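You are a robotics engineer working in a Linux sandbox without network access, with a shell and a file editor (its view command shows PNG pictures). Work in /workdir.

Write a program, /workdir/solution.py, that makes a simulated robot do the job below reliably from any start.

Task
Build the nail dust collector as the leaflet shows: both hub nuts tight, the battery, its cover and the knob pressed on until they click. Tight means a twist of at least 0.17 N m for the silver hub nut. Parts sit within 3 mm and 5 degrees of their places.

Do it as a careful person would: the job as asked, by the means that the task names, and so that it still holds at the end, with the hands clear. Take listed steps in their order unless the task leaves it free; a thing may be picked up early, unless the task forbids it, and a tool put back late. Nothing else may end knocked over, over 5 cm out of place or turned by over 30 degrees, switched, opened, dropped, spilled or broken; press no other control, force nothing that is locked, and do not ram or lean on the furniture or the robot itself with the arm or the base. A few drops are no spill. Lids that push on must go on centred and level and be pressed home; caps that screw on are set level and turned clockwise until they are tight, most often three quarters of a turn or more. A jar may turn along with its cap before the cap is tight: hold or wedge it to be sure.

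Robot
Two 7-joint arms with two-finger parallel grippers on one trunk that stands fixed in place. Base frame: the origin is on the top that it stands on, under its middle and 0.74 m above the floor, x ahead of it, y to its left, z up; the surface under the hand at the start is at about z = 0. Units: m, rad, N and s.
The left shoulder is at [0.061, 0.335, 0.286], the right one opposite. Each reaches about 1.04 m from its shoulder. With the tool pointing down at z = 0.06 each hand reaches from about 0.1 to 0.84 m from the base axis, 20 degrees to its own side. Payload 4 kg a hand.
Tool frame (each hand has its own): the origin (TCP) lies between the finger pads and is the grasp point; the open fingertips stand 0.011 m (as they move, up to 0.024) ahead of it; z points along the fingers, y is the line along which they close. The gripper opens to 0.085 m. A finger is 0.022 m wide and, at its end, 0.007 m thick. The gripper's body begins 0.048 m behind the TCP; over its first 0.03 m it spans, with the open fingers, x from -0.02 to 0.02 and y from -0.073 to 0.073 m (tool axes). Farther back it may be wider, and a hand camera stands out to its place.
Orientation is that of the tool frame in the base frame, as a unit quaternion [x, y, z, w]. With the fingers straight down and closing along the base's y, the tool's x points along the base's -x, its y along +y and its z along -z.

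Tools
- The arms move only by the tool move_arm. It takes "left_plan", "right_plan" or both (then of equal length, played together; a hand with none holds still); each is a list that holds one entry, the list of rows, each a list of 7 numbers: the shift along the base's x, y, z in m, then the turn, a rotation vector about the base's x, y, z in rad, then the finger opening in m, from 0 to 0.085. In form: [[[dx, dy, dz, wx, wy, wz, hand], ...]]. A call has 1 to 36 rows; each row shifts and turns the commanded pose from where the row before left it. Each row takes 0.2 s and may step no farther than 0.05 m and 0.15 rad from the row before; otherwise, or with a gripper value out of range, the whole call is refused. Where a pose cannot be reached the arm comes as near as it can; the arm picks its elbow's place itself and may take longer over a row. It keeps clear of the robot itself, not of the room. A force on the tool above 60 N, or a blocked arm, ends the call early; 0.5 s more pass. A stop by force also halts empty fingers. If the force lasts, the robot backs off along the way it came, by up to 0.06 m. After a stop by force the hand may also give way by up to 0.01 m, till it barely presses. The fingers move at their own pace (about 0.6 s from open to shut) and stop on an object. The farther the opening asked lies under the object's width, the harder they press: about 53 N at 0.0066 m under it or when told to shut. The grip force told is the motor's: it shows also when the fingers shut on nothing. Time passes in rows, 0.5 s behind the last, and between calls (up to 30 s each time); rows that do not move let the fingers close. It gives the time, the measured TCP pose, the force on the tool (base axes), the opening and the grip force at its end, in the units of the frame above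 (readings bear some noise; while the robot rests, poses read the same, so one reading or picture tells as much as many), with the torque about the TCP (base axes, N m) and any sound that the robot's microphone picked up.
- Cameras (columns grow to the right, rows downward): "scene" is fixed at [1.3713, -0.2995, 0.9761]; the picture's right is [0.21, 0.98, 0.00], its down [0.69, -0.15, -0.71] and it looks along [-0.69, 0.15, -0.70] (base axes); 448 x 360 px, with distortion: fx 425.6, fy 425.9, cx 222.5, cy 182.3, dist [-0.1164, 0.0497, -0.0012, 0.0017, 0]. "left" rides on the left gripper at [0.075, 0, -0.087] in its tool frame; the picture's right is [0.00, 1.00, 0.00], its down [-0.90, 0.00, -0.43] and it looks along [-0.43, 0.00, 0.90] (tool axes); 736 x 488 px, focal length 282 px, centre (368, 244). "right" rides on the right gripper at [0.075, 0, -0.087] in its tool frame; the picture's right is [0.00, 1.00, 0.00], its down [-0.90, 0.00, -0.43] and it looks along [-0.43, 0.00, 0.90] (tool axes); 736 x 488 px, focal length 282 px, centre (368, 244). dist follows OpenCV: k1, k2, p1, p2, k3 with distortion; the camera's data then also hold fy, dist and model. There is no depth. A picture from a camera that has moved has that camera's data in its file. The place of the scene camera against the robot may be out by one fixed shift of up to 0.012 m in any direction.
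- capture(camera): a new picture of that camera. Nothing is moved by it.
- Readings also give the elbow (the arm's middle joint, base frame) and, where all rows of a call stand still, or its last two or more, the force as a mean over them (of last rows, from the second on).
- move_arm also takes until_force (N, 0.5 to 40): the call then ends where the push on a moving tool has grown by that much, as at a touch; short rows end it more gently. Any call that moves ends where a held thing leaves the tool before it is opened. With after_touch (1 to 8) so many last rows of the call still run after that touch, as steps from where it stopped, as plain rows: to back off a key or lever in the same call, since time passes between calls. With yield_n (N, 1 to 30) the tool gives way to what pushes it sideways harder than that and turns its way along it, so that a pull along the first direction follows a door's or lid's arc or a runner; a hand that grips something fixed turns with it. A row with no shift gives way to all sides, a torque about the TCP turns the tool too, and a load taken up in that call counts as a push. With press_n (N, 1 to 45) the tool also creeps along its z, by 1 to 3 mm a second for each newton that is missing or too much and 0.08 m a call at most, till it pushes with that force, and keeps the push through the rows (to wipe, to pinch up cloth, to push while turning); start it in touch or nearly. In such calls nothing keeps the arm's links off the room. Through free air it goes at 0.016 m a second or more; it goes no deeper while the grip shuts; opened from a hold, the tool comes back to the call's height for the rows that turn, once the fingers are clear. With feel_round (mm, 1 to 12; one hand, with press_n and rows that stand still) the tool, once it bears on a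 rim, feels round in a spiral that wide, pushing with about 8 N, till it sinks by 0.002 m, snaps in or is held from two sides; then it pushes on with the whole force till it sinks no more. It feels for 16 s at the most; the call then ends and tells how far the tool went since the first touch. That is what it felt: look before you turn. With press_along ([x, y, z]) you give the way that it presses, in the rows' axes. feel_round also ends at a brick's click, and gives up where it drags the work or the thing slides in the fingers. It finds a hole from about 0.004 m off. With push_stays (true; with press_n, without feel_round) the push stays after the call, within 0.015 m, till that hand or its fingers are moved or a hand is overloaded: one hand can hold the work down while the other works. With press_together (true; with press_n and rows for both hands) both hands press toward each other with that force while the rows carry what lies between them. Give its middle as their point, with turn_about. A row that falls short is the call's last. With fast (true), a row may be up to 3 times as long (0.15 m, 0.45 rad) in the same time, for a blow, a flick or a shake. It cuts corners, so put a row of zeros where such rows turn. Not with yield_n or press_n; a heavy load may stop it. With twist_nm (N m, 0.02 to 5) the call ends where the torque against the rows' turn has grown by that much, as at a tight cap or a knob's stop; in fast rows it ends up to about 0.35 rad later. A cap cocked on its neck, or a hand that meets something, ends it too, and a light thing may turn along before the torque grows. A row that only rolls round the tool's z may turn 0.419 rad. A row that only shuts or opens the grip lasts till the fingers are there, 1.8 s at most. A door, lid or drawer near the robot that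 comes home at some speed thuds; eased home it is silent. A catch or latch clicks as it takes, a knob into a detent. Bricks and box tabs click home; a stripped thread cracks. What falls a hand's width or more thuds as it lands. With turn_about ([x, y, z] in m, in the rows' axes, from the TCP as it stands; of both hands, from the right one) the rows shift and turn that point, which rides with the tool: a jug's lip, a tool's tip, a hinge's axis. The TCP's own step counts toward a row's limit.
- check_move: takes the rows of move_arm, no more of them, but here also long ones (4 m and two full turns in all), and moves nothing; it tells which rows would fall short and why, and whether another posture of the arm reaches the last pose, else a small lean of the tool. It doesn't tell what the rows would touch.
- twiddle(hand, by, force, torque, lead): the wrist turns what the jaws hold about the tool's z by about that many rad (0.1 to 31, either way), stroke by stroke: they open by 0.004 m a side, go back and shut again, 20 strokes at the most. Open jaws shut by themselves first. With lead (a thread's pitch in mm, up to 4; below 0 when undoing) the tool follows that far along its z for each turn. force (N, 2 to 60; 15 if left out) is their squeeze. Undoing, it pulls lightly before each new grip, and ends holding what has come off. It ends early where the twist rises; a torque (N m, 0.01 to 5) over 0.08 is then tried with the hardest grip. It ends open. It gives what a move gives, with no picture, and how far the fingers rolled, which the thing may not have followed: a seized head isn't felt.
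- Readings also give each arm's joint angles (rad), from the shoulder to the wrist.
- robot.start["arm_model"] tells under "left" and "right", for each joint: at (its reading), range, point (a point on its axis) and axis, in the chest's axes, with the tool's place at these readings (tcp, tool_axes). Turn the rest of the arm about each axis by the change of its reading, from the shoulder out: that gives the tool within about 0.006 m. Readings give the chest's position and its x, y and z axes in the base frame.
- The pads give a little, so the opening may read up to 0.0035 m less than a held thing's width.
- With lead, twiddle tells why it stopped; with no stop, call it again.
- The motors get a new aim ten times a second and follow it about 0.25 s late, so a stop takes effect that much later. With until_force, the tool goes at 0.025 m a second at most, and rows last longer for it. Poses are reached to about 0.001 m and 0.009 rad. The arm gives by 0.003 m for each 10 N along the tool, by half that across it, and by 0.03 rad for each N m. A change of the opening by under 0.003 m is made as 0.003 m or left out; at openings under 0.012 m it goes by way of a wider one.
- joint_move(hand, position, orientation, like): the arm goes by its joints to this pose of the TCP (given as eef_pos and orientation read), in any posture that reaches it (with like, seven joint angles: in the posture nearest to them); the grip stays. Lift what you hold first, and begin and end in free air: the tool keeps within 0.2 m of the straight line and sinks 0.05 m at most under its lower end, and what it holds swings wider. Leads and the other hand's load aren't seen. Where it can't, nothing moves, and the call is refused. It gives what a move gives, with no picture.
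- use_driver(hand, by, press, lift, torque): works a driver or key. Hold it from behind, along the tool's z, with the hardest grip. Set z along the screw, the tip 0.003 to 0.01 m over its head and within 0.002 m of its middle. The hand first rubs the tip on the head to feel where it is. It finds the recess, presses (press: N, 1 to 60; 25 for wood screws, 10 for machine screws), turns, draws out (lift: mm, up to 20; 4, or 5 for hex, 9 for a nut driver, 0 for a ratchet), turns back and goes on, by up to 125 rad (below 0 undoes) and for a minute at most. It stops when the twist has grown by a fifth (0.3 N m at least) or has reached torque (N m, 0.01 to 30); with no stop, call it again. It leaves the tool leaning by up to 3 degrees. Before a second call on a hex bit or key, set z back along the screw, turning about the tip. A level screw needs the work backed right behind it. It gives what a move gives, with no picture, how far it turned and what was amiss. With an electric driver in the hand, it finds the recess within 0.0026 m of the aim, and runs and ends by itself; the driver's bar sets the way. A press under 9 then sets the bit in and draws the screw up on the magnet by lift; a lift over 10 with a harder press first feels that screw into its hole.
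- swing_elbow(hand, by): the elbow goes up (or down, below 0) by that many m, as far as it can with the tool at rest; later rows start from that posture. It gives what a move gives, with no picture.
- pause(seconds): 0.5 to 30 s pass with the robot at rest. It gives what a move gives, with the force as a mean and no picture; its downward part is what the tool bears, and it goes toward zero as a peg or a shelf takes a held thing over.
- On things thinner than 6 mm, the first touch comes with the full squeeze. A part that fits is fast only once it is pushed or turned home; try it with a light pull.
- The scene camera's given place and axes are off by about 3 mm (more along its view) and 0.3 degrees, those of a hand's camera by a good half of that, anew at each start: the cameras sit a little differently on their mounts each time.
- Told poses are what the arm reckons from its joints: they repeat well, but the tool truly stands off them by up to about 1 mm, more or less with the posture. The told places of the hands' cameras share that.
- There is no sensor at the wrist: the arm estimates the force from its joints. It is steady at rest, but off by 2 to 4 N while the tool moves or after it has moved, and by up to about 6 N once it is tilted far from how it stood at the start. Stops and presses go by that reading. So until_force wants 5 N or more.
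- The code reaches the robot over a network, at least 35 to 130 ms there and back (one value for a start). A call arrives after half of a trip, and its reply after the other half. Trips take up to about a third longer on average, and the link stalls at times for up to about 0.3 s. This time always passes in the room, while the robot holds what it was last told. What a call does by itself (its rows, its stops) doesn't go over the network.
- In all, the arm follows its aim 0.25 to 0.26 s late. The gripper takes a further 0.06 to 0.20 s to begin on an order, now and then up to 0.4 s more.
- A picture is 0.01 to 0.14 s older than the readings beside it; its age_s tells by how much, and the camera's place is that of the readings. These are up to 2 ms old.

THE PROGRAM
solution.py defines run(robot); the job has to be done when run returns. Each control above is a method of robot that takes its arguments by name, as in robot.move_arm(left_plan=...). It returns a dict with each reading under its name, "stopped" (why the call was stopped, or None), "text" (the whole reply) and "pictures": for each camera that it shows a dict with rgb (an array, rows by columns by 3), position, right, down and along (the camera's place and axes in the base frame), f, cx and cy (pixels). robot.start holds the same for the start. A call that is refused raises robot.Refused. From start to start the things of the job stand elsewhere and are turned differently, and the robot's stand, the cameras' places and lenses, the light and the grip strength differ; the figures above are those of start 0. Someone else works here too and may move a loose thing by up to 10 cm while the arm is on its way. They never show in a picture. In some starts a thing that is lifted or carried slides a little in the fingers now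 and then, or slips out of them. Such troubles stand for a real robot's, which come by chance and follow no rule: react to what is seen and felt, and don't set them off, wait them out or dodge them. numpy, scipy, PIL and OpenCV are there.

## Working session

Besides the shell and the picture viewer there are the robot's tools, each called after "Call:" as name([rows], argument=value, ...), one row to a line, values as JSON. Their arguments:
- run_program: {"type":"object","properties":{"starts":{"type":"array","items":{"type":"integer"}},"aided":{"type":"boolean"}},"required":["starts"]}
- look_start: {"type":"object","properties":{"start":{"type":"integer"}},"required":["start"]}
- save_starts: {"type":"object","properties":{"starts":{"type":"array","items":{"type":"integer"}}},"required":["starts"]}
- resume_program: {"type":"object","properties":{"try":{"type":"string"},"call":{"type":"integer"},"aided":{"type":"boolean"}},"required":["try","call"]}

Start 0 reads:
time_s: 0.0
left_eef_pos: [0.5347, 0.0949, 0.277]
left_orientation: [0.0, 1.0, 0.0, 0.0]
left_force: [0.0, 0.0, 0.0]
left_ft_torque: [0.0, 0.0, 0.0]
left_gripper_width: 0.0851
left_gripper_force: 0.0
left_joint angles: [0.183, 0.607, -0.52, 1.189, 0.291, 1.415, 2.473]
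left_elbow: [0.2951, 0.2929, 0.6329]
right_eef_pos: [0.4115, -0.2055, 0.3512]
right_orientation: [0.0, 1.0, 0.0, 0.0]
right_force: [0.0, 0.0, 0.0]
right_ft_torque: [0.0, 0.0, 0.0]
right_gripper_width: 0.0851
right_gripper_force: 0.0
right_joint angles: [-0.251, 0.208, -0.73, 1.539, 0.14, 1.447, 2.656]
right_elbow: [0.1381, -0.3571, 0.698]
chest position: [-0.0001, 0.0, 0.2859]
chest axes: [[1.0, 0.0002, 0.0], [-0.0002, 1.0, 0.0], [0.0, 0.0, 1.0]]
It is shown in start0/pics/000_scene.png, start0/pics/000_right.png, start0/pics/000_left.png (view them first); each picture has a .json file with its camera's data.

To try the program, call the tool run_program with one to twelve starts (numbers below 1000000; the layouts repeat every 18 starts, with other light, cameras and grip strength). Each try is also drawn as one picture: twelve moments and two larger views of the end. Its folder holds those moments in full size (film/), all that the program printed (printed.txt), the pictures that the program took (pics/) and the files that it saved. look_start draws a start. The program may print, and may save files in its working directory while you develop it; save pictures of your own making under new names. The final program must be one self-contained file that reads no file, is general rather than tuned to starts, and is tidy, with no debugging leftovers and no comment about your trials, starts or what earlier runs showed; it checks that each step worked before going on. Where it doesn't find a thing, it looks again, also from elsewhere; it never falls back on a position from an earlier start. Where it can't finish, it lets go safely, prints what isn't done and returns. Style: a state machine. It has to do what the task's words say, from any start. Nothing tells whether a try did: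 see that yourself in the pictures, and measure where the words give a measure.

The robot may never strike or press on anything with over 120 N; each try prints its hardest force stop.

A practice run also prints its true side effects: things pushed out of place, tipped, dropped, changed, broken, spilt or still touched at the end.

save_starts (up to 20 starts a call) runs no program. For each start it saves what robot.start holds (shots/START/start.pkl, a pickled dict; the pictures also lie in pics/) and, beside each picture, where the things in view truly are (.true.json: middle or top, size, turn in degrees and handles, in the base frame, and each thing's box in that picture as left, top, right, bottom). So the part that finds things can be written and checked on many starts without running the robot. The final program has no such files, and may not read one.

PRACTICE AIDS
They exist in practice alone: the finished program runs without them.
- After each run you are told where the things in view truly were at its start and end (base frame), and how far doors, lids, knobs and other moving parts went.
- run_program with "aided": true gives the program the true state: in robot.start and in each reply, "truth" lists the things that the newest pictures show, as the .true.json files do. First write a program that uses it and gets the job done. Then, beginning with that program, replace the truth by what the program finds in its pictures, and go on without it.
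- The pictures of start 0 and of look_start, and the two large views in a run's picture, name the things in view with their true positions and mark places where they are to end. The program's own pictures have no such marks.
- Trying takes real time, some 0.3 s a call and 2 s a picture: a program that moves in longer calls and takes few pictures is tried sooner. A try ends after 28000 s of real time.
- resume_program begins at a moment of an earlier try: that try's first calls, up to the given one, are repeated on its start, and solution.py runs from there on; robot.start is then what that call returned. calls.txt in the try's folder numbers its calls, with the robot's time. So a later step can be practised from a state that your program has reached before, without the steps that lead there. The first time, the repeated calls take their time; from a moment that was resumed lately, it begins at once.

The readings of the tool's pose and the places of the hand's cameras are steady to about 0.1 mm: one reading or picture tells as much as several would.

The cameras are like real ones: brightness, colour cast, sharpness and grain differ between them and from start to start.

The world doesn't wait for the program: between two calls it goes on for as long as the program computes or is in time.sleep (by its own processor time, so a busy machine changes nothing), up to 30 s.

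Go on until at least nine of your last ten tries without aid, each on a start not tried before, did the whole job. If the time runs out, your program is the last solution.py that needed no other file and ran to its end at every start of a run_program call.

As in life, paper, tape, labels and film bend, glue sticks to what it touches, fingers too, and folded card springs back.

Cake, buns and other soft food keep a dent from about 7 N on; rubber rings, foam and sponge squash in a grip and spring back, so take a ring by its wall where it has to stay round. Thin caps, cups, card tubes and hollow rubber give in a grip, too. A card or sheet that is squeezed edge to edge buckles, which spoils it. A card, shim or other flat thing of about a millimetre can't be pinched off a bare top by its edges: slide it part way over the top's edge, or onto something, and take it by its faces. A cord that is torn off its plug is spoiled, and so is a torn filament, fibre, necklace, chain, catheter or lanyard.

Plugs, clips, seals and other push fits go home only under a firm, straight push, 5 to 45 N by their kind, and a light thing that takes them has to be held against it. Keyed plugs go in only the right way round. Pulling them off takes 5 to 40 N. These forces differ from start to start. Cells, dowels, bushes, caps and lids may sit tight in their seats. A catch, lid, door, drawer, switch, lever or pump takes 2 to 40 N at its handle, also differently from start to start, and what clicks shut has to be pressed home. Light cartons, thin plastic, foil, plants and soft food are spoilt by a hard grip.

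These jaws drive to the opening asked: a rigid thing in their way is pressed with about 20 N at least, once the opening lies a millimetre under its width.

```bash
cd /workdir; ls -laR . | head -50; cat start0/pics/*.json; nproc; free -g; python3 -V; pip list 2>/dev/null
```

```text
.:
total 16
drwxr-xr-x  4 agent agent 4096 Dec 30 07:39 .
drwxr-xr-x 22 root  root  4096 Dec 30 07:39 ..
drwxr-xr-x  2 agent agent 4096 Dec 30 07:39 pics
drwxr-xr-x  3 agent agent 4096 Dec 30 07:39 start0

./pics:
total 8
drwxr-xr-x 2 agent agent 4096 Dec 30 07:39 .
drwxr-xr-x 4 agent agent 4096 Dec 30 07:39 ..

./start0:
total 12
drwxr-xr-x 3 agent agent 4096 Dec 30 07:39 .
drwxr-xr-x 4 agent agent 4096 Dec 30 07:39 ..
drwxr-xr-x 2 agent agent 4096 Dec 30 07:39 pics

./start0/pics:
total 1436
drwxr-xr-x 2 agent agent   4096 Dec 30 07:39 .
drwxr-xr-x 3 agent agent   4096 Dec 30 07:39 ..
-rw-r--r-- 1 agent agent    195 Jan  1  1970 000_left.json
-rw-r--r-- 1 agent agent 596056 Jan  1  1970 000_left.png
-rw-r--r-- 1 agent agent    197 Jan  1  1970 000_right.json
-rw-r--r-- 1 agent agent 577727 Jan  1  1970 000_right.png
-rw-r--r-- 1 agent agent    275 Jan  1  1970 000_scene.json
-rw-r--r-- 1 agent agent 267876 Jan  1  1970 000_scene.png
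{"position": [0.4603, 0.0951, 0.3644], "right": [-0.0003, 1.0, 0.001], "down": [0.9016, -0.0002, 0.4326], "along": [0.4326, 0.0011, -0.9016], "f": 281.8, "cx": 368.0, "cy": 244.0, "age_s": 0.107}{"position": [0.3373, -0.2053, 0.4391], "right": [-0.0002, 1.0, 0.0008], "down": [0.9016, -0.0001, 0.4327], "along": [0.4327, 0.0008, -0.9016], "f": 281.8, "cx": 368.0, "cy": 244.0, "age_s": 0.079}{"position": [1.3713, -0.2995, 0.9761], "right": [0.2132, 0.977, 0.0], "down": [0.6867, -0.1498, -0.7113], "along": [-0.695, 0.1516, -0.7029], "f": 425.6, "cx": 222.5, "cy": 182.3, "fy": 425.9, "dist": [-0.1164, 0.0497, -0.0012, 0.0017, 0], "model": "radial", "age_s": 0.085}2
               total        used        free      shared  buff/cache   available
Mem:               3           0           3           0           0           3
Swap:              0           0           0
Python 3.13.15
```

View /workdir/start0/pics/000_scene.png

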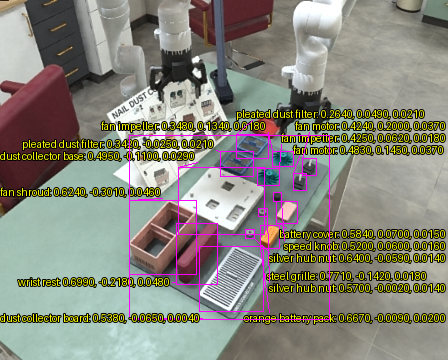

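View /workdir/start0/pics/000_right.png

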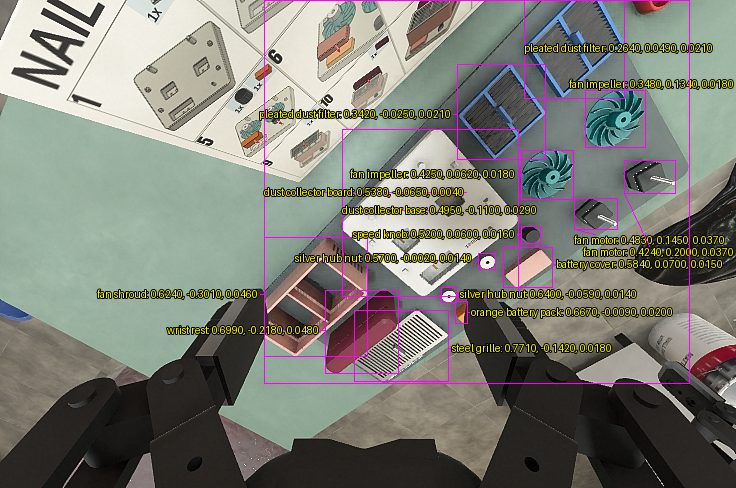

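View /workdir/start0/pics/000_left.png

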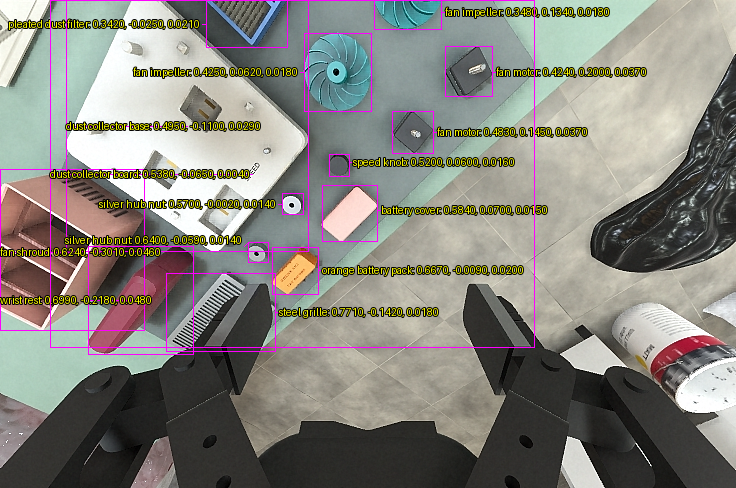

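Call:
save_starts(starts=[0,1,2,3,4,5,6,7,8,9,10,11,12,13,14,15,16,17])

```text
shots/0: start.pkl, pics/000_scene.true.json, pics/000_right.true.json, pics/000_left.true.json
shots/1: start.pkl, pics/000_scene.true.json, pics/000_right.true.json, pics/000_left.true.json
shots/2: start.pkl, pics/000_scene.true.json, pics/000_right.true.json, pics/000_left.true.json
shots/3: start.pkl, pics/000_scene.true.json, pics/000_right.true.json, pics/000_left.true.json
shots/4: start.pkl, pics/000_scene.true.json, pics/000_right.true.json, pics/000_left.true.json
shots/5: start.pkl, pics/000_scene.true.json, pics/000_right.true.json, pics/000_left.true.json
shots/6: start.pkl, pics/000_scene.true.json, pics/000_right.true.json, pics/000_left.true.json
shots/7: start.pkl, pics/000_scene.true.json, pics/000_right.true.json, pics/000_left.true.json
shots/8: start.pkl, pics/000_scene.true.json, pics/000_right.true.json, pics/000_left.true.json
shots/9: start.pkl, pics/000_scene.true.json, pics/000_right.true.json, pics/000_left.true.json
shots/10: start.pkl, pics/000_scene.true.json, pics/000_right.true.json, pics/000_left.true.json
shots/11: start.pkl, pics/000_scene.true.json, pics/000_right.true.json, pics/000_left.true.json
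shots/12: start.pkl, pics/000_scene.true.json, pics/000_right.true.json, pics/000_left.true.json
shots/13: start.pkl, pics/000_scene.true.json, pics/000_right.true.json, pics/000_left.true.json
shots/14: start.pkl, pics/000_scene.true.json, pics/000_right.true.json, pics/000_left.true.json
shots/15: start.pkl, pics/000_scene.true.json, pics/000_right.true.json, pics/000_left.true.json
shots/16: start.pkl, pics/000_scene.true.json, pics/000_right.true.json, pics/000_left.true.json
shots/17: start.pkl, pics/000_scene.true.json, pics/000_right.true.json, pics/000_left.true.json
```

```bash
cd /workdir; ls shots/0 shots/0/pics; cat shots/0/pics/000_scene.true.json; echo; python3 -c "
import pickle
d=pickle.load(open('shots/0/start.pkl','rb'))
for k,v in d.items():
    if k=='pictures':
        for c,p in v.items(): print(c,{a:(b if a!='rgb' else b.shape) for a,b in p.items()})
    else: print(k,v)
"
```

```text
shots/0:
pics
start.pkl

shots/0/pics:
000_left.json
000_left.png
000_left.true.json
000_right.json
000_right.png
000_right.true.json
000_scene.json
000_scene.png
000_scene.true.json
{"time_s": 0.0, "things": [{"name": "dust collector base", "centre": [0.495, -0.11, 0.029], "size": [0.2, 0.196, 0.042], "yaw": 137.0, "tilt": 0, "foot_top_z": [0.008, 0.05], "box": [178, 167, 264, 234]}, {"name": "fan motor", "centre": [0.483, 0.145, 0.037], "size": [0.032, 0.032, 0.057], "yaw": 143.0, "tilt": 0, "foot_top_z": [0.008, 0.065], "box": [293, 173, 306, 190]}, {"name": "fan impeller", "centre": [0.425, 0.062, 0.018], "size": [0.072, 0.068, 0.02], "yaw": 137.0, "tilt": 0, "foot_top_z": [0.008, 0.028], "box": [257, 168, 279, 185]}, {"name": "pleated dust filter", "centre": [0.342, -0.025, 0.021], "size": [0.083, 0.083, 0.025], "yaw": 137.0, "tilt": 0, "foot_top_z": [0.008, 0.033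], "box": [220, 151, 253, 176]}, {"name": "fan motor", "centre": [0.424, 0.2, 0.037], "size": [0.032, 0.032, 0.057], "yaw": 128.0, "tilt": 0, "foot_top_z": [0.008, 0.065], "box": [302, 158, 316, 175]}, {"name": "fan impeller", "centre": [0.348, 0.134, 0.018], "size": [0.072, 0.068, 0.02], "yaw": 157.0, "tilt": 0, "foot_top_z": [0.008, 0.028], "box": [272, 151, 293, 166]}, {"name": "pleated dust filter", "centre": [0.264, 0.049, 0.021], "size": [0.083, 0.083, 0.025], "yaw": 137.0, "tilt": 0, "foot_top_z": [0.008, 0.033], "box": [236, 134, 268, 158]}, {"name": "fan shroud", "centre": [0.624, -0.301, 0.046], "size": [0.182, 0.093, 0.075], "yaw": 137.0, "tilt": 0, "foot_top_z": [0.008, 0.083], "box": [129, 200, 196, 274]}, {"name": "steel grille", "centre": [0.771, -0.142, 0.018], "size": [0.182, 0.093, 0.02], "yaw": 137.0, "tilt": 0, "foot_top_z": [0.008, 0.028], "box": [199, 246, 263, 311]}, {"name": "wrist rest", "centre": [0.699, -0.218, 0.048], "size": [0.16, 0.034, 0.08], "yaw": 137.0, "tilt": 0, "foot_top_z": [0.008, 0.088], "box": [176, 223, 217, 284]}, {"name": "silver hub nut", "centre": [0.64, -0.059, 0.014], "size": [0.025, 0.024, 0.012], "yaw": 137.0, "tilt": 0, "foot_top_z": [0.008, 0.02], "box": [245, 229, 254, 238]}, {"name": "silver hub nut", "centre": [0.57, -0.002, 0.014], "size": [0.025, 0.024, 0.012], "yaw": 119.0, "tilt": 0, "foot_top_z": [0.008, 0.02], "box": [258, 208, 267, 216]}, {"name": "orange battery pack", "centre": [0.667, -0.009, 0.02], "size": [0.064, 0.03, 0.024], "yaw": 137.0, "tilt": 0, "foot_top_z": [0.008, 0.032], "box": [260, 225, 279, 248]}, {"name": "battery cover", "centre": [0.584, 0.07, 0.015], "size": [0.072, 0.038, 0.014], "yaw": 137.0, "tilt": 0, "foot_top_z": [0.008, 0.022], "box": [276, 201, 297, 223]}, {"name": "speed knob",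 "centre": [0.52, 0.06, 0.016], "size": [0.024, 0.023, 0.016], "yaw": -57.0, "tilt": 0, "foot_top_z": [0.008, 0.024], "box": [273, 192, 281, 201]}, {"name": "dust collector board", "centre": [0.538, -0.065, 0.004], "size": [0.65, 0.34, 0.008], "yaw": 137.0, "tilt": 0, "foot_top_z": [0.0, 0.008], "box": [129, 135, 329, 319]}]}
stopped None
text time_s: 0.0
left_eef_pos: [0.5347, 0.0949, 0.277]
left_orientation: [0.0, 1.0, 0.0, 0.0]
left_force: [0.0, 0.0, 0.0]
left_ft_torque: [0.0, 0.0, 0.0]
left_gripper_width: 0.0851
left_gripper_force: 0.0
left_joint angles: [0.183, 0.607, -0.52, 1.189, 0.291, 1.415, 2.473]
left_elbow: [0.2951, 0.2929, 0.6329]
right_eef_pos: [0.4115, -0.2055, 0.3512]
right_orientation: [0.0, 1.0, 0.0, 0.0]
right_force: [0.0, 0.0, 0.0]
right_ft_torque: [0.0, 0.0, 0.0]
right_gripper_width: 0.0851
right_gripper_force: 0.0
right_joint angles: [-0.251, 0.208, -0.73, 1.539, 0.14, 1.447, 2.656]
right_elbow: [0.1381, -0.3571, 0.698]
chest position: [-0.0001, 0.0, 0.2859]
chest axes: [[1.0, 0.0002, 0.0], [-0.0002, 1.0, 0.0], [0.0, 0.0, 1.0]]
time_s 0.0
left_eef_pos [0.5347, 0.0949, 0.277]
left_orientation [0.0, 1.0, 0.0, 0.0]
left_force [0.0, 0.0, 0.0]
left_ft_torque [0.0, 0.0, 0.0]
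left_gripper_width 0.0851
left_gripper_force 0.0
left_joint angles [0.183, 0.607, -0.52, 1.189, 0.291, 1.415, 2.473]
left_elbow [0.2951, 0.2929, 0.6329]
right_eef_pos [0.4115, -0.2055, 0.3512]
right_orientation [0.0, 1.0, 0.0, 0.0]
right_force [0.0, 0.0, 0.0]
right_ft_torque [0.0, 0.0, 0.0]
right_gripper_width 0.0851
right_gripper_force 0.0
right_joint angles [-0.251, 0.208, -0.73, 1.539, 0.14, 1.447, 2.656]
right_elbow [0.1381, -0.3571, 0.698]
chest position [-0.0001, 0.0, 0.2859]
chest axes [[1.0, 0.0002, 0.0], [-0.0002, 1.0, 0.0], [0.0, 0.0, 1.0]]
scene {'position': array([ 1.3713, -0.2995,  0.9761]), 'right': array([0.2132, 0.977 , 0.    ]), 'down': array([ 0.6867, -0.1498, -0.7113]), 'along': array([-0.695 ,  0.1516, -0.7029]), 'f': 425.6, 'cx': 222.5, 'cy': 182.3, 'fy': 425.9, 'dist': array([-0.1164,  0.0497, -0.0012,  0.0017,  0.    ]), 'model': 'radial', 'age_s': 0.085, 'rgb': (360, 448, 3)}
right {'position': array([ 0.3373, -0.2053,  0.4391]), 'right': array([-2.e-04,  1.e+00,  8.e-04]), 'down': array([ 9.016e-01, -1.000e-04,  4.327e-01]), 'along': array([ 4.327e-01,  8.000e-04, -9.016e-01]), 'f': 281.8, 'cx': 368.0, 'cy': 244.0, 'age_s': 0.079, 'rgb': (488, 736, 3)}
left {'position': array([0.4603, 0.0951, 0.3644]), 'right': array([-3.e-04,  1.e+00,  1.e-03]), 'down': array([ 9.016e-01, -2.000e-04,  4.326e-01]), 'along': array([ 0.4326,  0.0011, -0.9016]), 'f': 281.8, 'cx': 368.0, 'cy': 244.0, 'age_s': 0.107, 'rgb': (488, 736, 3)}
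arm_model {'left': {'at': [0.18361, 0.6079, -0.51993, 1.18874, 0.29182, 1.41616, 2.47243], 'range': [[-3.05433, 3.05433], [-2.19911, 2.19911], [-3.05433, 3.05433], [0.03491, 2.53073], [-3.05433, 3.05433], [-2.04204, 2.04204], [-3.05433, 3.05433]], 'point': [[0.06, 0.33, -0.1283], [0.061, 0.3353, 0.0], [0.1803, 0.3196, 0.1727], [0.2949, 0.2927, 0.3472], [0.4528, 0.16, 0.317], [0.5348, 0.095, 0.3007], [0.5348, 0.0949, 0.1332]], 'axis': [[0.0, 0.0, -1.0], [0.1826, 0.9832, 0.0], [0.5616, -0.1043, 0.8208], [0.5594, 0.7788, -0.2838], [0.7751, -0.6128, -0.1538], [0.6203, 0.7844, 0.0005], [0.0004, 0.0003, -1.0]], 'slides': [False, False, False, False, False, False, False], 'tcp': [0.5349, 0.0949, -0.0088], 'tool_axes': [[-1.0, -0.0001, -0.0004], [-0.0001, 1.0, 0.0003], [0.0004, 0.0003, -1.0]]}, 'right': {'at': [-0.2508, 0.20735, -0.7299, 1.53903, 0.13928, 1.44758, 2.65639], 'range': [[-3.05433, 3.05433], [-2.19911, 2.19911], [-3.05433, 3.05433], [0.03491, 2.53073], [-3.05433, 3.05433], [-2.04204, 2.04204], [-3.05433, 3.05433]], 'point': [[0.06, -0.33, -0.1283], [0.0587, -0.3352, 0.0], [0.0991, -0.3521, 0.2059], [0.1382, -0.3572, 0.4127], [0.3183, -0.2551, 0.388], [0.4112, -0.2059, 0.3751], [0.4112, -0.2058, 0.2076]], 'axis': [[0.0, 0.0, 1.0], [0.2481, 0.9687, 0.0], [-0.1995, 0.0511, -0.9786], [-0.4472, 0.8838, 0.1373], [-0.8778, -0.4631, 0.1223], [-0.4667, 0.8844, -0.0006], [-0.0007, 0.0002, 1.0]], 'slides': [False, False, False, False, False, False, False], 'tcp': [0.4113, -0.2058, 0.0656], 'tool_axes': [[-1.0, -0.0003, -0.0007], [-0.0003, 1.0, -0.0002], [0.0007, -0.0002, -1.0]]}}
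```

```bash
cd /workdir; mkdir -p v; python3 -c "
from PIL import Image
for cam,s in (('scene',(448,360)),):
    for part in (0,1):
        W=Image.new('RGB',(s[0]*3,s[1]*3))
        for i in range(9):
            W.paste(Image.open(f'shots/{i+9*part}/pics/000_{cam}.png'),((i%3)*s[0],(i//3)*s[1]))
        W.save(f'v/{cam}{part}.png')
"
```

```text
(no output)
```

View /workdir/v/scene0.png

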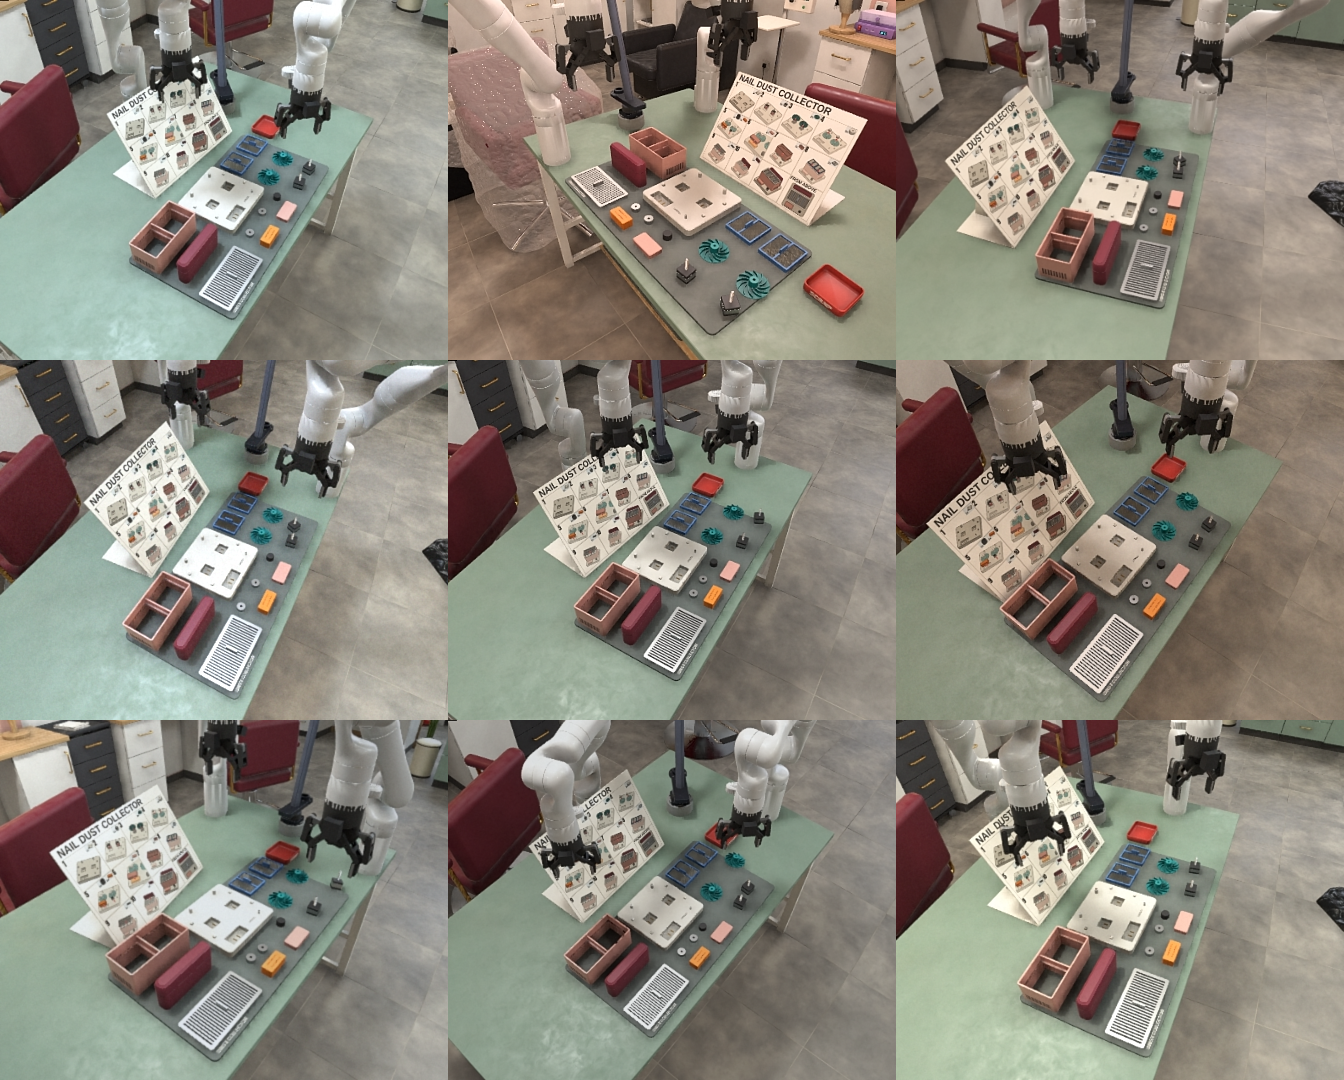

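View /workdir/v/scene1.png

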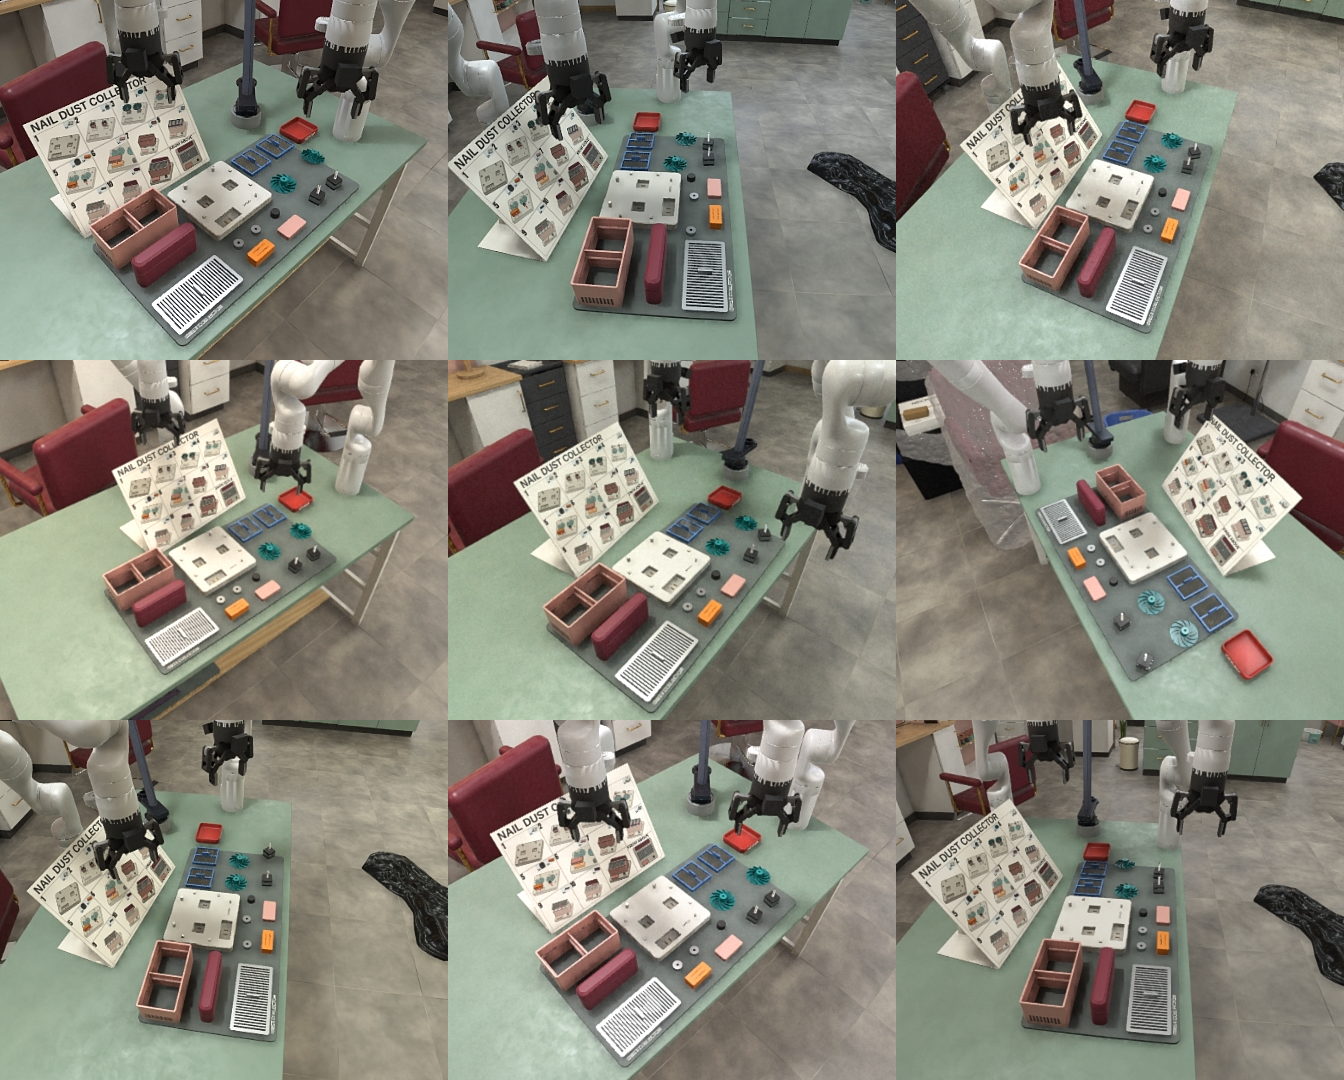

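```bash
cd /workdir; python3 -c "
import json,pickle,numpy as np
for s in range(18):
    T={}
    best=[]
    for c in ('scene','left','right'):
        t=json.load(open(f'shots/{s}/pics/000_{c}.true.json'))['things']
        if len(t)>len(best): best=t
    d=pickle.load(open(f'shots/{s}/start.pkl','rb'))
    b=[t for t in best if t['name']=='dust collector board'][0]
    print(s,'board',b['centre'],b['size'],b['yaw'],'scene',d['pictures']['scene']['position'],d['left_eef_pos'],d['right_eef_pos'],d['chest position'],len(best), d['pictures']['left']['f'],d['pictures']['left']['rgb'].shape)
    a=np.radians(b['yaw']);R=np.array([[np.cos(a),np.sin(a)],[-np.sin(a),np.cos(a)]])
    if s<5:
      for t in best:
        print('    ',t['name'],np.round(R@(np.array(t['centre'][:2])-b['centre'][:2]),3),t['size'],(t['yaw']-b['yaw']+180)%360-180,t['foot_top_z'])
"
```

```text
0 board [0.538, -0.065, 0.004] [0.65, 0.34, 0.008] 137.0 scene [ 1.3713 -0.2995  0.9761] [0.5347, 0.0949, 0.277] [0.4115, -0.2055, 0.3512] [-0.0001, 0.0, 0.2859] 16 281.8 (488, 736, 3)
     dust collector base [0.001 0.062] [0.2, 0.196, 0.042] 0.0 [0.008, 0.05]
     fan motor [ 0.183 -0.116] [0.032, 0.032, 0.057] 6.0 [0.008, 0.065]
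     fan impeller [ 0.169 -0.016] [0.072, 0.068, 0.02] 0.0 [0.008, 0.028]
     pleated dust filter [0.171 0.104] [0.083, 0.083, 0.025] 0.0 [0.008, 0.033]
     fan motor [ 0.264 -0.116] [0.032, 0.032, 0.057] -9.0 [0.008, 0.065]
     fan impeller [ 0.275 -0.016] [0.072, 0.068, 0.02] 20.0 [0.008, 0.028]
     pleated dust filter [0.278 0.103] [0.083, 0.083, 0.025] 0.0 [0.008, 0.033]
     fan shroud [-0.224  0.114] [0.182, 0.093, 0.075] 0.0 [0.008, 0.083]
     steel grille [-0.223 -0.103] [0.182, 0.093, 0.02] 0.0 [0.008, 0.028]
     wrist rest [-0.222  0.002] [0.16, 0.034, 0.08] 0.0 [0.008, 0.088]
     silver hub nut [-0.071 -0.074] [0.025, 0.024, 0.012] 0.0 [0.008, 0.02]
     silver hub nut [ 0.02  -0.068] [0.025, 0.024, 0.012] -18.0 [0.008, 0.02]
     orange battery pack [-0.056 -0.129] [0.064, 0.03, 0.024] 0.0 [0.008, 0.032]
     battery cover [ 0.058 -0.13 ] [0.072, 0.038, 0.014] 0.0 [0.008, 0.022]
     speed knob [ 0.098 -0.079] [0.024, 0.023, 0.016] 166.0 [0.008, 0.024]
     dust collector board [0. 0.] [0.65, 0.34, 0.008] 0.0 [0.0, 0.008]Traceback (most recent call last):
  File "<string>", line 10, in <module>
    b=[t for t in best if t['name']=='dust collector board'][0]
      ~~~~~~~~~~~~~~~~~~~~~~~~~~~~~~~~~~~~~~~~~~~~~~~~~~~~~~^^^
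IndexError: list index out of range
```

```bash
cd /workdir; python3 -c "
import json,pickle,numpy as np
for s in range(18):
    best=[]
    for c in ('scene','left','right'):
        t=json.load(open(f'shots/{s}/pics/000_{c}.true.json'))['things']
        if len(t)>len(best): best=t
    d=pickle.load(open(f'shots/{s}/start.pkl','rb'))
    b=[t for t in best if t['name']=='dust collector base'][0]
    print(s,'base',b['centre'],b['size'],b['yaw'],'scene',d['pictures']['scene']['position'],d['left_eef_pos'],d['right_eef_pos'],d['chest position'],len(best), d['pictures']['left']['f'],d['pictures']['left']['rgb'].shape)
    a=np.radians(b['yaw']);R=np.array([[np.cos(a),np.sin(a)],[-np.sin(a),np.cos(a)]])
    for t in best:
        if s<4 or t['name'] not in ('dust collector base',):
          if s<4: print('    ',t['name'],np.round(R@(np.array(t['centre'][:2])-b['centre'][:2]),3),t['size'],(t['yaw']-b['yaw']+180)%360-180,t['foot_top_z'])
"
```

```text
0 base [0.495, -0.11, 0.029] [0.2, 0.196, 0.042] 137.0 scene [ 1.3713 -0.2995  0.9761] [0.5347, 0.0949, 0.277] [0.4115, -0.2055, 0.3512] [-0.0001, 0.0, 0.2859] 16 281.8 (488, 736, 3)
     dust collector base [0. 0.] [0.2, 0.196, 0.042] 0.0 [0.008, 0.05]
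     fan motor [ 0.183 -0.178] [0.032, 0.032, 0.057] 6.0 [0.008, 0.065]
     fan impeller [ 0.168 -0.078] [0.072, 0.068, 0.02] 0.0 [0.008, 0.028]
     pleated dust filter [0.17  0.042] [0.083, 0.083, 0.025] 0.0 [0.008, 0.033]
     fan motor [ 0.263 -0.178] [0.032, 0.032, 0.057] -9.0 [0.008, 0.065]
     fan impeller [ 0.274 -0.078] [0.072, 0.068, 0.02] 20.0 [0.008, 0.028]
     pleated dust filter [0.277 0.041] [0.083, 0.083, 0.025] 0.0 [0.008, 0.033]
     fan shroud [-0.225  0.052] [0.182, 0.093, 0.075] 0.0 [0.008, 0.083]
     steel grille [-0.224 -0.165] [0.182, 0.093, 0.02] 0.0 [0.008, 0.028]
     wrist rest [-0.223 -0.06 ] [0.16, 0.034, 0.08] 0.0 [0.008, 0.088]
     silver hub nut [-0.071 -0.136] [0.025, 0.024, 0.012] 0.0 [0.008, 0.02]
     silver hub nut [ 0.019 -0.13 ] [0.025, 0.024, 0.012] -18.0 [0.008, 0.02]
     orange battery pack [-0.057 -0.191] [0.064, 0.03, 0.024] 0.0 [0.008, 0.032]
     battery cover [ 0.058 -0.192] [0.072, 0.038, 0.014] 0.0 [0.008, 0.022]
     speed knob [ 0.098 -0.141] [0.024, 0.023, 0.016] 166.0 [0.008, 0.024]
     dust collector board [-0.001 -0.062] [0.65, 0.34, 0.008] 0.0 [0.0, 0.008]
1 base [0.512, -0.12, 0.029] [0.2, 0.196, 0.042] 2.0 scene [ 1.0781 -0.6124  0.6314] [0.4582, 0.0396, 0.3633] [0.351, -0.2965, 0.3472] [0.0001, 0.0002, 0.2858] 16 281.8 (488, 736, 3)
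     dust collector base [0. 0.] [0.2, 0.196, 0.042] 0.0 [0.008, 0.05]
     fan motor [ 0.185 -0.178] [0.032, 0.032, 0.057] 6.0 [0.008, 0.065]
     fan impeller [ 0.169 -0.078] [0.072, 0.068, 0.02] 0.0 [0.008, 0.028]
     pleated dust filter [0.17  0.042] [0.083, 0.083, 0.025] 0.0 [0.008, 0.033]
     fan motor [ 0.302 -0.164] [0.032, 0.032, 0.057] 60.0 [0.008, 0.065]
     fan impeller [ 0.293 -0.081] [0.072, 0.068, 0.02] 150.0 [0.008, 0.028]
     pleated dust filter [0.278 0.041] [0.083, 0.083, 0.025] 0.0 [0.008, 0.033]
     fan shroud [-0.224  0.05 ] [0.182, 0.093, 0.075] 0.0 [0.008, 0.083]
     steel grille [-0.223 -0.166] [0.182, 0.093, 0.02] 0.0 [0.008, 0.028]
     wrist rest [-0.222 -0.061] [0.16, 0.034, 0.08] 0.0 [0.008, 0.088]
     silver hub nut [-0.071 -0.138] [0.025, 0.024, 0.012] 0.0 [0.008, 0.02]
     silver hub nut [-0.011 -0.138] [0.025, 0.024, 0.012] 0.0 [0.008, 0.02]
     orange battery pack [-0.056 -0.192] [0.064, 0.03, 0.024] 0.0 [0.008, 0.032]
     battery cover [ 0.059 -0.192] [0.072, 0.038, 0.014] 0.0 [0.008, 0.022]
     speed knob [ 0.064 -0.135] [0.024, 0.023, 0.016] 0.0 [0.008, 0.024]
     dust collector leaflet [0.05  0.273] [0.42, 0.193, 0.265] 0.0 [0.0, 0.265]
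2 base [0.57, 0.118, 0.029] [0.2, 0.196, 0.042] 180.0 scene [1.4776 0.3957 0.8774] [0.4269, 0.3369, 0.3508] [0.3737, -0.0459, 0.3046] [0.0, -0.0, 0.2859] 16 281.8 (488, 736, 3)
     dust collector base [0. 0.] [0.2, 0.196, 0.042] 0.0 [0.008, 0.05]
     fan motor [ 0.185 -0.177] [0.032, 0.032, 0.057] 6.0 [0.008, 0.065]
     fan impeller [ 0.17  -0.077] [0.072, 0.068, 0.02] 0.0 [0.008, 0.028]
     pleated dust filter [0.17  0.043] [0.083, 0.083, 0.025] 0.0 [0.008, 0.033]
     fan motor [ 0.247 -0.172] [0.032, 0.032, 0.057] 46.0 [0.008, 0.065]
     fan impeller [ 0.275 -0.077] [0.072, 0.068, 0.02] 20.0 [0.008, 0.028]
     pleated dust filter [0.278 0.043] [0.083, 0.083, 0.025] 0.0 [0.008, 0.033]
     fan shroud [-0.224  0.05 ] [0.182, 0.093, 0.075] 0.0 [0.008, 0.083]
     steel grille [-0.222 -0.166] [0.182, 0.093, 0.02] 0.0 [0.008, 0.028]
     wrist rest [-0.222 -0.061] [0.16, 0.034, 0.08] 0.0 [0.008, 0.088]
     silver hub nut [-0.086 -0.126] [0.025, 0.024, 0.012] -19.0 [0.008, 0.02]
     silver hub nut [-0.01  -0.137] [0.025, 0.024, 0.012] 0.0 [0.008, 0.02]
     orange battery pack [-0.055 -0.192] [0.064, 0.03, 0.024] 0.0 [0.008, 0.032]
     battery cover [ 0.06  -0.192] [0.072, 0.038, 0.014] 0.0 [0.008, 0.022]
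     speed knob [ 0.065 -0.135] [0.024, 0.023, 0.016] 0.0 [0.008, 0.024]
     dust collector leaflet [-0.033  0.283] [0.42, 0.193, 0.265] -3.0 [0.0, 0.265]
3 base [0.57, 0.118, 0.029] [0.2, 0.196, 0.042] 180.0 scene [1.0528 0.3996 0.7975] [0.4534, 0.2999, 0.3065] [0.3674, -0.0818, 0.3434] [-0.0, 0.0, 0.2858] 16 281.8 (488, 736, 3)
     dust collector base [0. 0.] [0.2, 0.196, 0.042] 0.0 [0.008, 0.05]
     fan motor [ 0.185 -0.177] [0.032, 0.032, 0.057] 6.0 [0.008, 0.065]
     fan impeller [ 0.17  -0.077] [0.072, 0.068, 0.02] 0.0 [0.008, 0.028]
     pleated dust filter [0.17  0.043] [0.083, 0.083, 0.025] 0.0 [0.008, 0.033]
     fan motor [ 0.251 -0.162] [0.032, 0.032, 0.057] -26.0 [0.008, 0.065]
     fan impeller [ 0.275 -0.077] [0.072, 0.068, 0.02] 20.0 [0.008, 0.028]
     pleated dust filter [0.278 0.043] [0.083, 0.083, 0.025] 0.0 [0.008, 0.033]
     fan shroud [-0.224  0.05 ] [0.182, 0.093, 0.075] 0.0 [0.008, 0.083]
     steel grille [-0.222 -0.166] [0.182, 0.093, 0.02] 0.0 [0.008, 0.028]
     wrist rest [-0.222 -0.061] [0.16, 0.034, 0.08] 0.0 [0.008, 0.088]
     silver hub nut [-0.099 -0.133] [0.025, 0.024, 0.012] -105.0 [0.008, 0.02]
     silver hub nut [-0.01  -0.137] [0.025, 0.024, 0.012] 0.0 [0.008, 0.02]
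     orange battery pack [-0.055 -0.192] [0.064, 0.03, 0.024] 0.0 [0.008, 0.032]
     battery cover [ 0.06  -0.192] [0.072, 0.038, 0.014] 0.0 [0.008, 0.022]
     speed knob [ 0.098 -0.139] [0.024, 0.023, 0.016] 6.0 [0.008, 0.024]
     dust collector leaflet [0.069 0.264] [0.42, 0.193, 0.265] 5.0 [0.0, 0.265]
4 base [0.486, -0.107, 0.029] [0.2, 0.196, 0.042] 135.0 scene [ 1.3311 -0.3109  1.008 ] [0.454, 0.0769, 0.3459] [0.4118, -0.2058, 0.3527] [0.0, 0.0, 0.2859] 16 281.8 (488, 736, 3)
5 base [0.487, -0.116, 0.029] [0.2, 0.196, 0.042] 134.0 scene [ 1.0029 -0.1637  0.8676] [0.4539, 0.0754, 0.3569] [0.472, -0.2691, 0.3174] [0.0001, -0.0001, 0.2857] 16 281.8 (488, 736, 3)
6 base [0.567, 0.112, 0.029] [0.2, 0.196, 0.042] -180.0 scene [1.1082 0.5356 0.6748] [0.5004, 0.3466, 0.2606] [0.3735, -0.0444, 0.3248] [-0.0, -0.0001, 0.2857] 16 281.8 (488, 736, 3)
7 base [0.487, -0.115, 0.029] [0.2, 0.196, 0.042] 136.0 scene [ 1.2212 -0.1577  1.1397] [0.4447, 0.1167, 0.2655] [0.5075, -0.3363, 0.2771] [0.0001, -0.0, 0.2858] 16 281.8 (488, 736, 3)
8 base [0.501, -0.109, 0.029] [0.2, 0.196, 0.042] 135.0 scene [ 1.0758 -0.3153  0.7539] [0.44, 0.1331, 0.3263] [0.4723, -0.2676, 0.2727] [-0.0001, 0.0002, 0.2858] 16 281.8 (488, 736, 3)
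9 base [0.383, -0.075, 0.029] [0.2, 0.196, 0.042] 136.0 scene [ 1.0781 -0.0402  0.7276] [0.4343, 0.1494, 0.3221] [0.4049, -0.2183, 0.3304] [-0.0, 0.0001, 0.2857] 16 281.8 (488, 736, 3)
10 base [0.485, -0.121, 0.029] [0.2, 0.196, 0.042] 136.0 scene [ 1.0462 -0.4973  0.6527] [0.4482, 0.1023, 0.269] [0.4795, -0.2563, 0.2969] [0.0001, -0.0, 0.2857] 16 281.8 (488, 736, 3)
11 base [0.487, -0.107, 0.029] [0.2, 0.196, 0.042] 135.0 scene [ 1.0521 -0.3147  0.7825] [0.4523, 0.0832, 0.3596] [0.4845, -0.246, 0.292] [-0.0001, -0.0002, 0.2859] 16 281.8 (488, 736, 3)
12 base [0.498, -0.12, 0.029] [0.2, 0.196, 0.042] 135.0 scene [1.3596 0.0274 1.004 ] [0.4555, 0.0663, 0.2851] [0.3636, -0.2813, 0.346] [0.0, 0.0001, 0.2859] 16 281.8 (488, 736, 3)
13 base [0.575, 0.118, 0.029] [0.2, 0.196, 0.042] -178.0 scene [1.0765 0.5711 0.7022] [0.518, 0.4525, 0.2541] [0.3752, -0.0309, 0.34] [-0.0001, -0.0002, 0.2857] 16 281.8 (488, 736, 3)
14 base [0.515, -0.117, 0.029] [0.2, 0.196, 0.042] 1.0 scene [ 1.0079 -0.4678  0.7746] [0.4566, 0.0486, 0.3628] [0.3715, -0.2708, 0.3532] [-0.0001, 0.0001, 0.2857] 16 281.8 (488, 736, 3)
15 base [0.503, -0.114, 0.029] [0.2, 0.196, 0.042] 136.0 scene [ 0.9997 -0.4084  0.7797] [0.3695, 0.0711, 0.3565] [0.4755, -0.2624, 0.2969] [-0.0, 0.0, 0.2858] 16 281.8 (488, 736, 3)
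16 base [0.497, -0.115, 0.029] [0.2, 0.196, 0.042] 136.0 scene [ 1.0776 -0.0671  0.8251] [0.447, 0.1078, 0.2887] [0.4852, -0.2456, 0.291] [0.0001, 0.0002, 0.2859] 16 281.8 (488, 736, 3)
17 base [0.57, 0.118, 0.029] [0.2, 0.196, 0.042] 180.0 scene [1.2369 0.2617 0.641 ] [0.5111, 0.3747, 0.2898] [0.3754, -0.0225, 0.3524] [0.0002, -0.0001, 0.2857] 16 281.8 (488, 736, 3)
```

Call:
look_start(start=1)

```text
time_s: 0.0
left_eef_pos: [0.4582, 0.0396, 0.3633]
left_orientation: [0.0, 1.0, 0.0, 0.0]
left_force: [0.0, 0.0, 0.0]
left_ft_torque: [0.0, 0.0, 0.0]
left_gripper_width: 0.0851
left_gripper_force: 0.1
left_joint angles: [0.536, 0.447, -0.162, 1.108, 0.07, 1.592, 2.459]
left_elbow: [0.218, 0.242, 0.6661]
right_eef_pos: [0.351, -0.2965, 0.3472]
right_orientation: [0.0, 1.0, 0.001, 0.0]
right_force: [0.0, 0.0, 0.0]
right_ft_torque: [0.0, 0.0, 0.0]
right_gripper_width: 0.0851
right_gripper_force: 0.1
right_joint angles: [1.927, -0.569, 1.136, 1.796, 0.511, 1.602, 2.3]
right_elbow: [0.146, -0.5351, 0.6432]
chest position: [0.0001, 0.0002, 0.2858]
chest axes: [[1.0, 0.0, 0.0], [0.0, 1.0, 0.0], [0.0, 0.0, 1.0]]
pictures: runs/002_start1/pics/000_scene.png, runs/002_start1/pics/000_right.png, runs/002_start1/pics/000_left.png
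```

View /workdir/runs/002_start1/pics/000_scene.png

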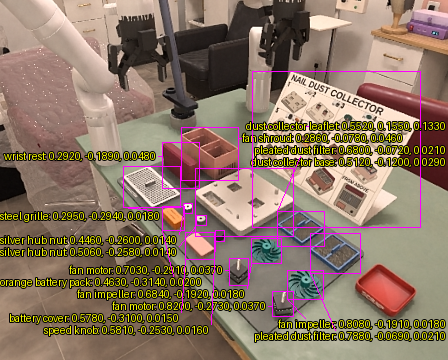

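View /workdir/shots/1/pics/000_left.png

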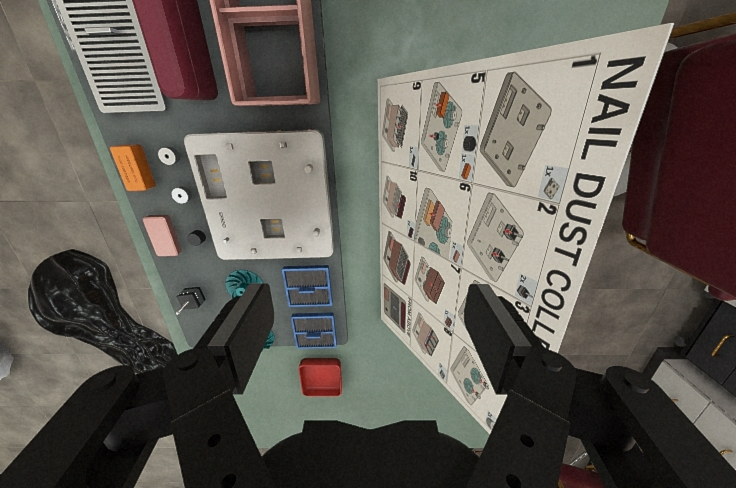

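View /workdir/shots/1/pics/000_right.png

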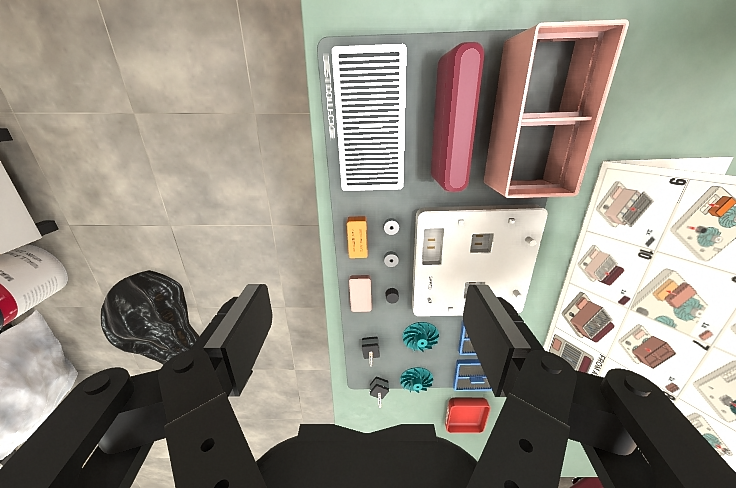

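```bash
cd /workdir; cat > xlib.py <<'EOF'
import numpy as np, cv2, pickle, json
from scipy.spatial.transform import Rotation as Rot
def Rz(a): return Rot.from_euler('z',a).as_matrix()
DOWN=np.diag([-1.,1,-1])
CAM=np.array([0.075,0,-0.087]); 
class X:
    def __init__(s,robot):
        s.r=robot; s.last=dict(robot.start); s.open={'left':0.085,'right':0.085}; s.n=0
    def upd(s,r):
        s.last.update(r); return r
    def pose(s,h):
        return np.array(s.last[h+'_eef_pos']),Rot.from_quat(s.last[h+'_orientation']).as_matrix()
    def rows(s,h,p,R,op=None,step=0.04,ang=0.14):
        p0,R0=s.pose(h)
        if R is None: R=R0
        if op is None: op=s.open[h]
        d=np.array(p)-p0; w=Rot.from_matrix(R@R0.T).as_rotvec()
        n=int(max(1,np.ceil(np.linalg.norm(d)/step),np.ceil(np.linalg.norm(w)/ang)))
        return [[*map(float,d/n),*map(float,w/n),float(op)] for _ in range(n)]
    def go(s,h,p,R=None,op=None,step=0.04,ang=0.14,**kw):
        rows=s.rows(h,p,R,op,step,ang)
        if op is not None: s.open[h]=op
        for i in range(0,len(rows),36):
            r=s.upd(s.r.move_arm(**{h+'_plan':[rows[i:i+36]]},**kw))
            if r['stopped']: print('STOP',r['stopped']); break
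        p1,R1=s.pose(h)
        print(h,'go',np.round(p,4),'err mm',np.round((p1-p)*1000,1),'ang',None if R is None else np.round(Rot.from_matrix(R1@R.T).as_rotvec(),3),'F',r[h+'_force'],'w',r[h+'_gripper_width'],'q',r[h+'_joint angles'],'t',r['time_s'])
        return r
    def snap(s,h,name):
        r=s.upd(s.r.capture(camera=h))
        pic=r['pictures'][h]
        pickle.dump({'pic':pic,'truth':r.get('truth'),'last':{k:v for k,v in s.last.items() if k not in('pictures','truth')}},open(name+'.pkl','wb'))
        cv2.imwrite(name+'.png',pic['rgb'][:,:,::-1])
        return pic
    def camgo(s,h,cam,R,**kw):
        return s.go(h,np.array(cam)-R@CAM,R,**kw)
EOF
cat > x1.py <<'EOF'
def run(robot):
    x=X(robot)
    print(robot.start.get('truth'))
    R=Rot.from_euler('x',np.radians(30)).as_matrix()@Rz(np.pi/2)@DOWN
    print(R)
    x.go('right',[0.3,-0.45,0.35])
    x.go('left',[0.5,-0.1,0.36],Rz(np.pi/2)@DOWN)
    r=x.camgo('left',[0.55,-0.13,0.30],R)
    print(r['text']); print(r.keys(), list(r['pictures'].keys()))
    x.snap('left','leaf_all')
    n=np.array([0,-0.89,0.45]); up=np.array([0,0.45,0.89]); c=np.array([0.552,0.125,0.133])
    for j,v in enumerate((0.05,-0.03,-0.09)):
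        for i,u in enumerate((-0.15,-0.05,0.05,0.15)):
            x.camgo('left',c+n*0.155+up*(v+0.045)+np.array([u,0,0]),R)
            x.snap('left',f'leaf_{j}{i}')
EOF
cat xlib.py x1.py > solution.py
```

```text
(no output)
```

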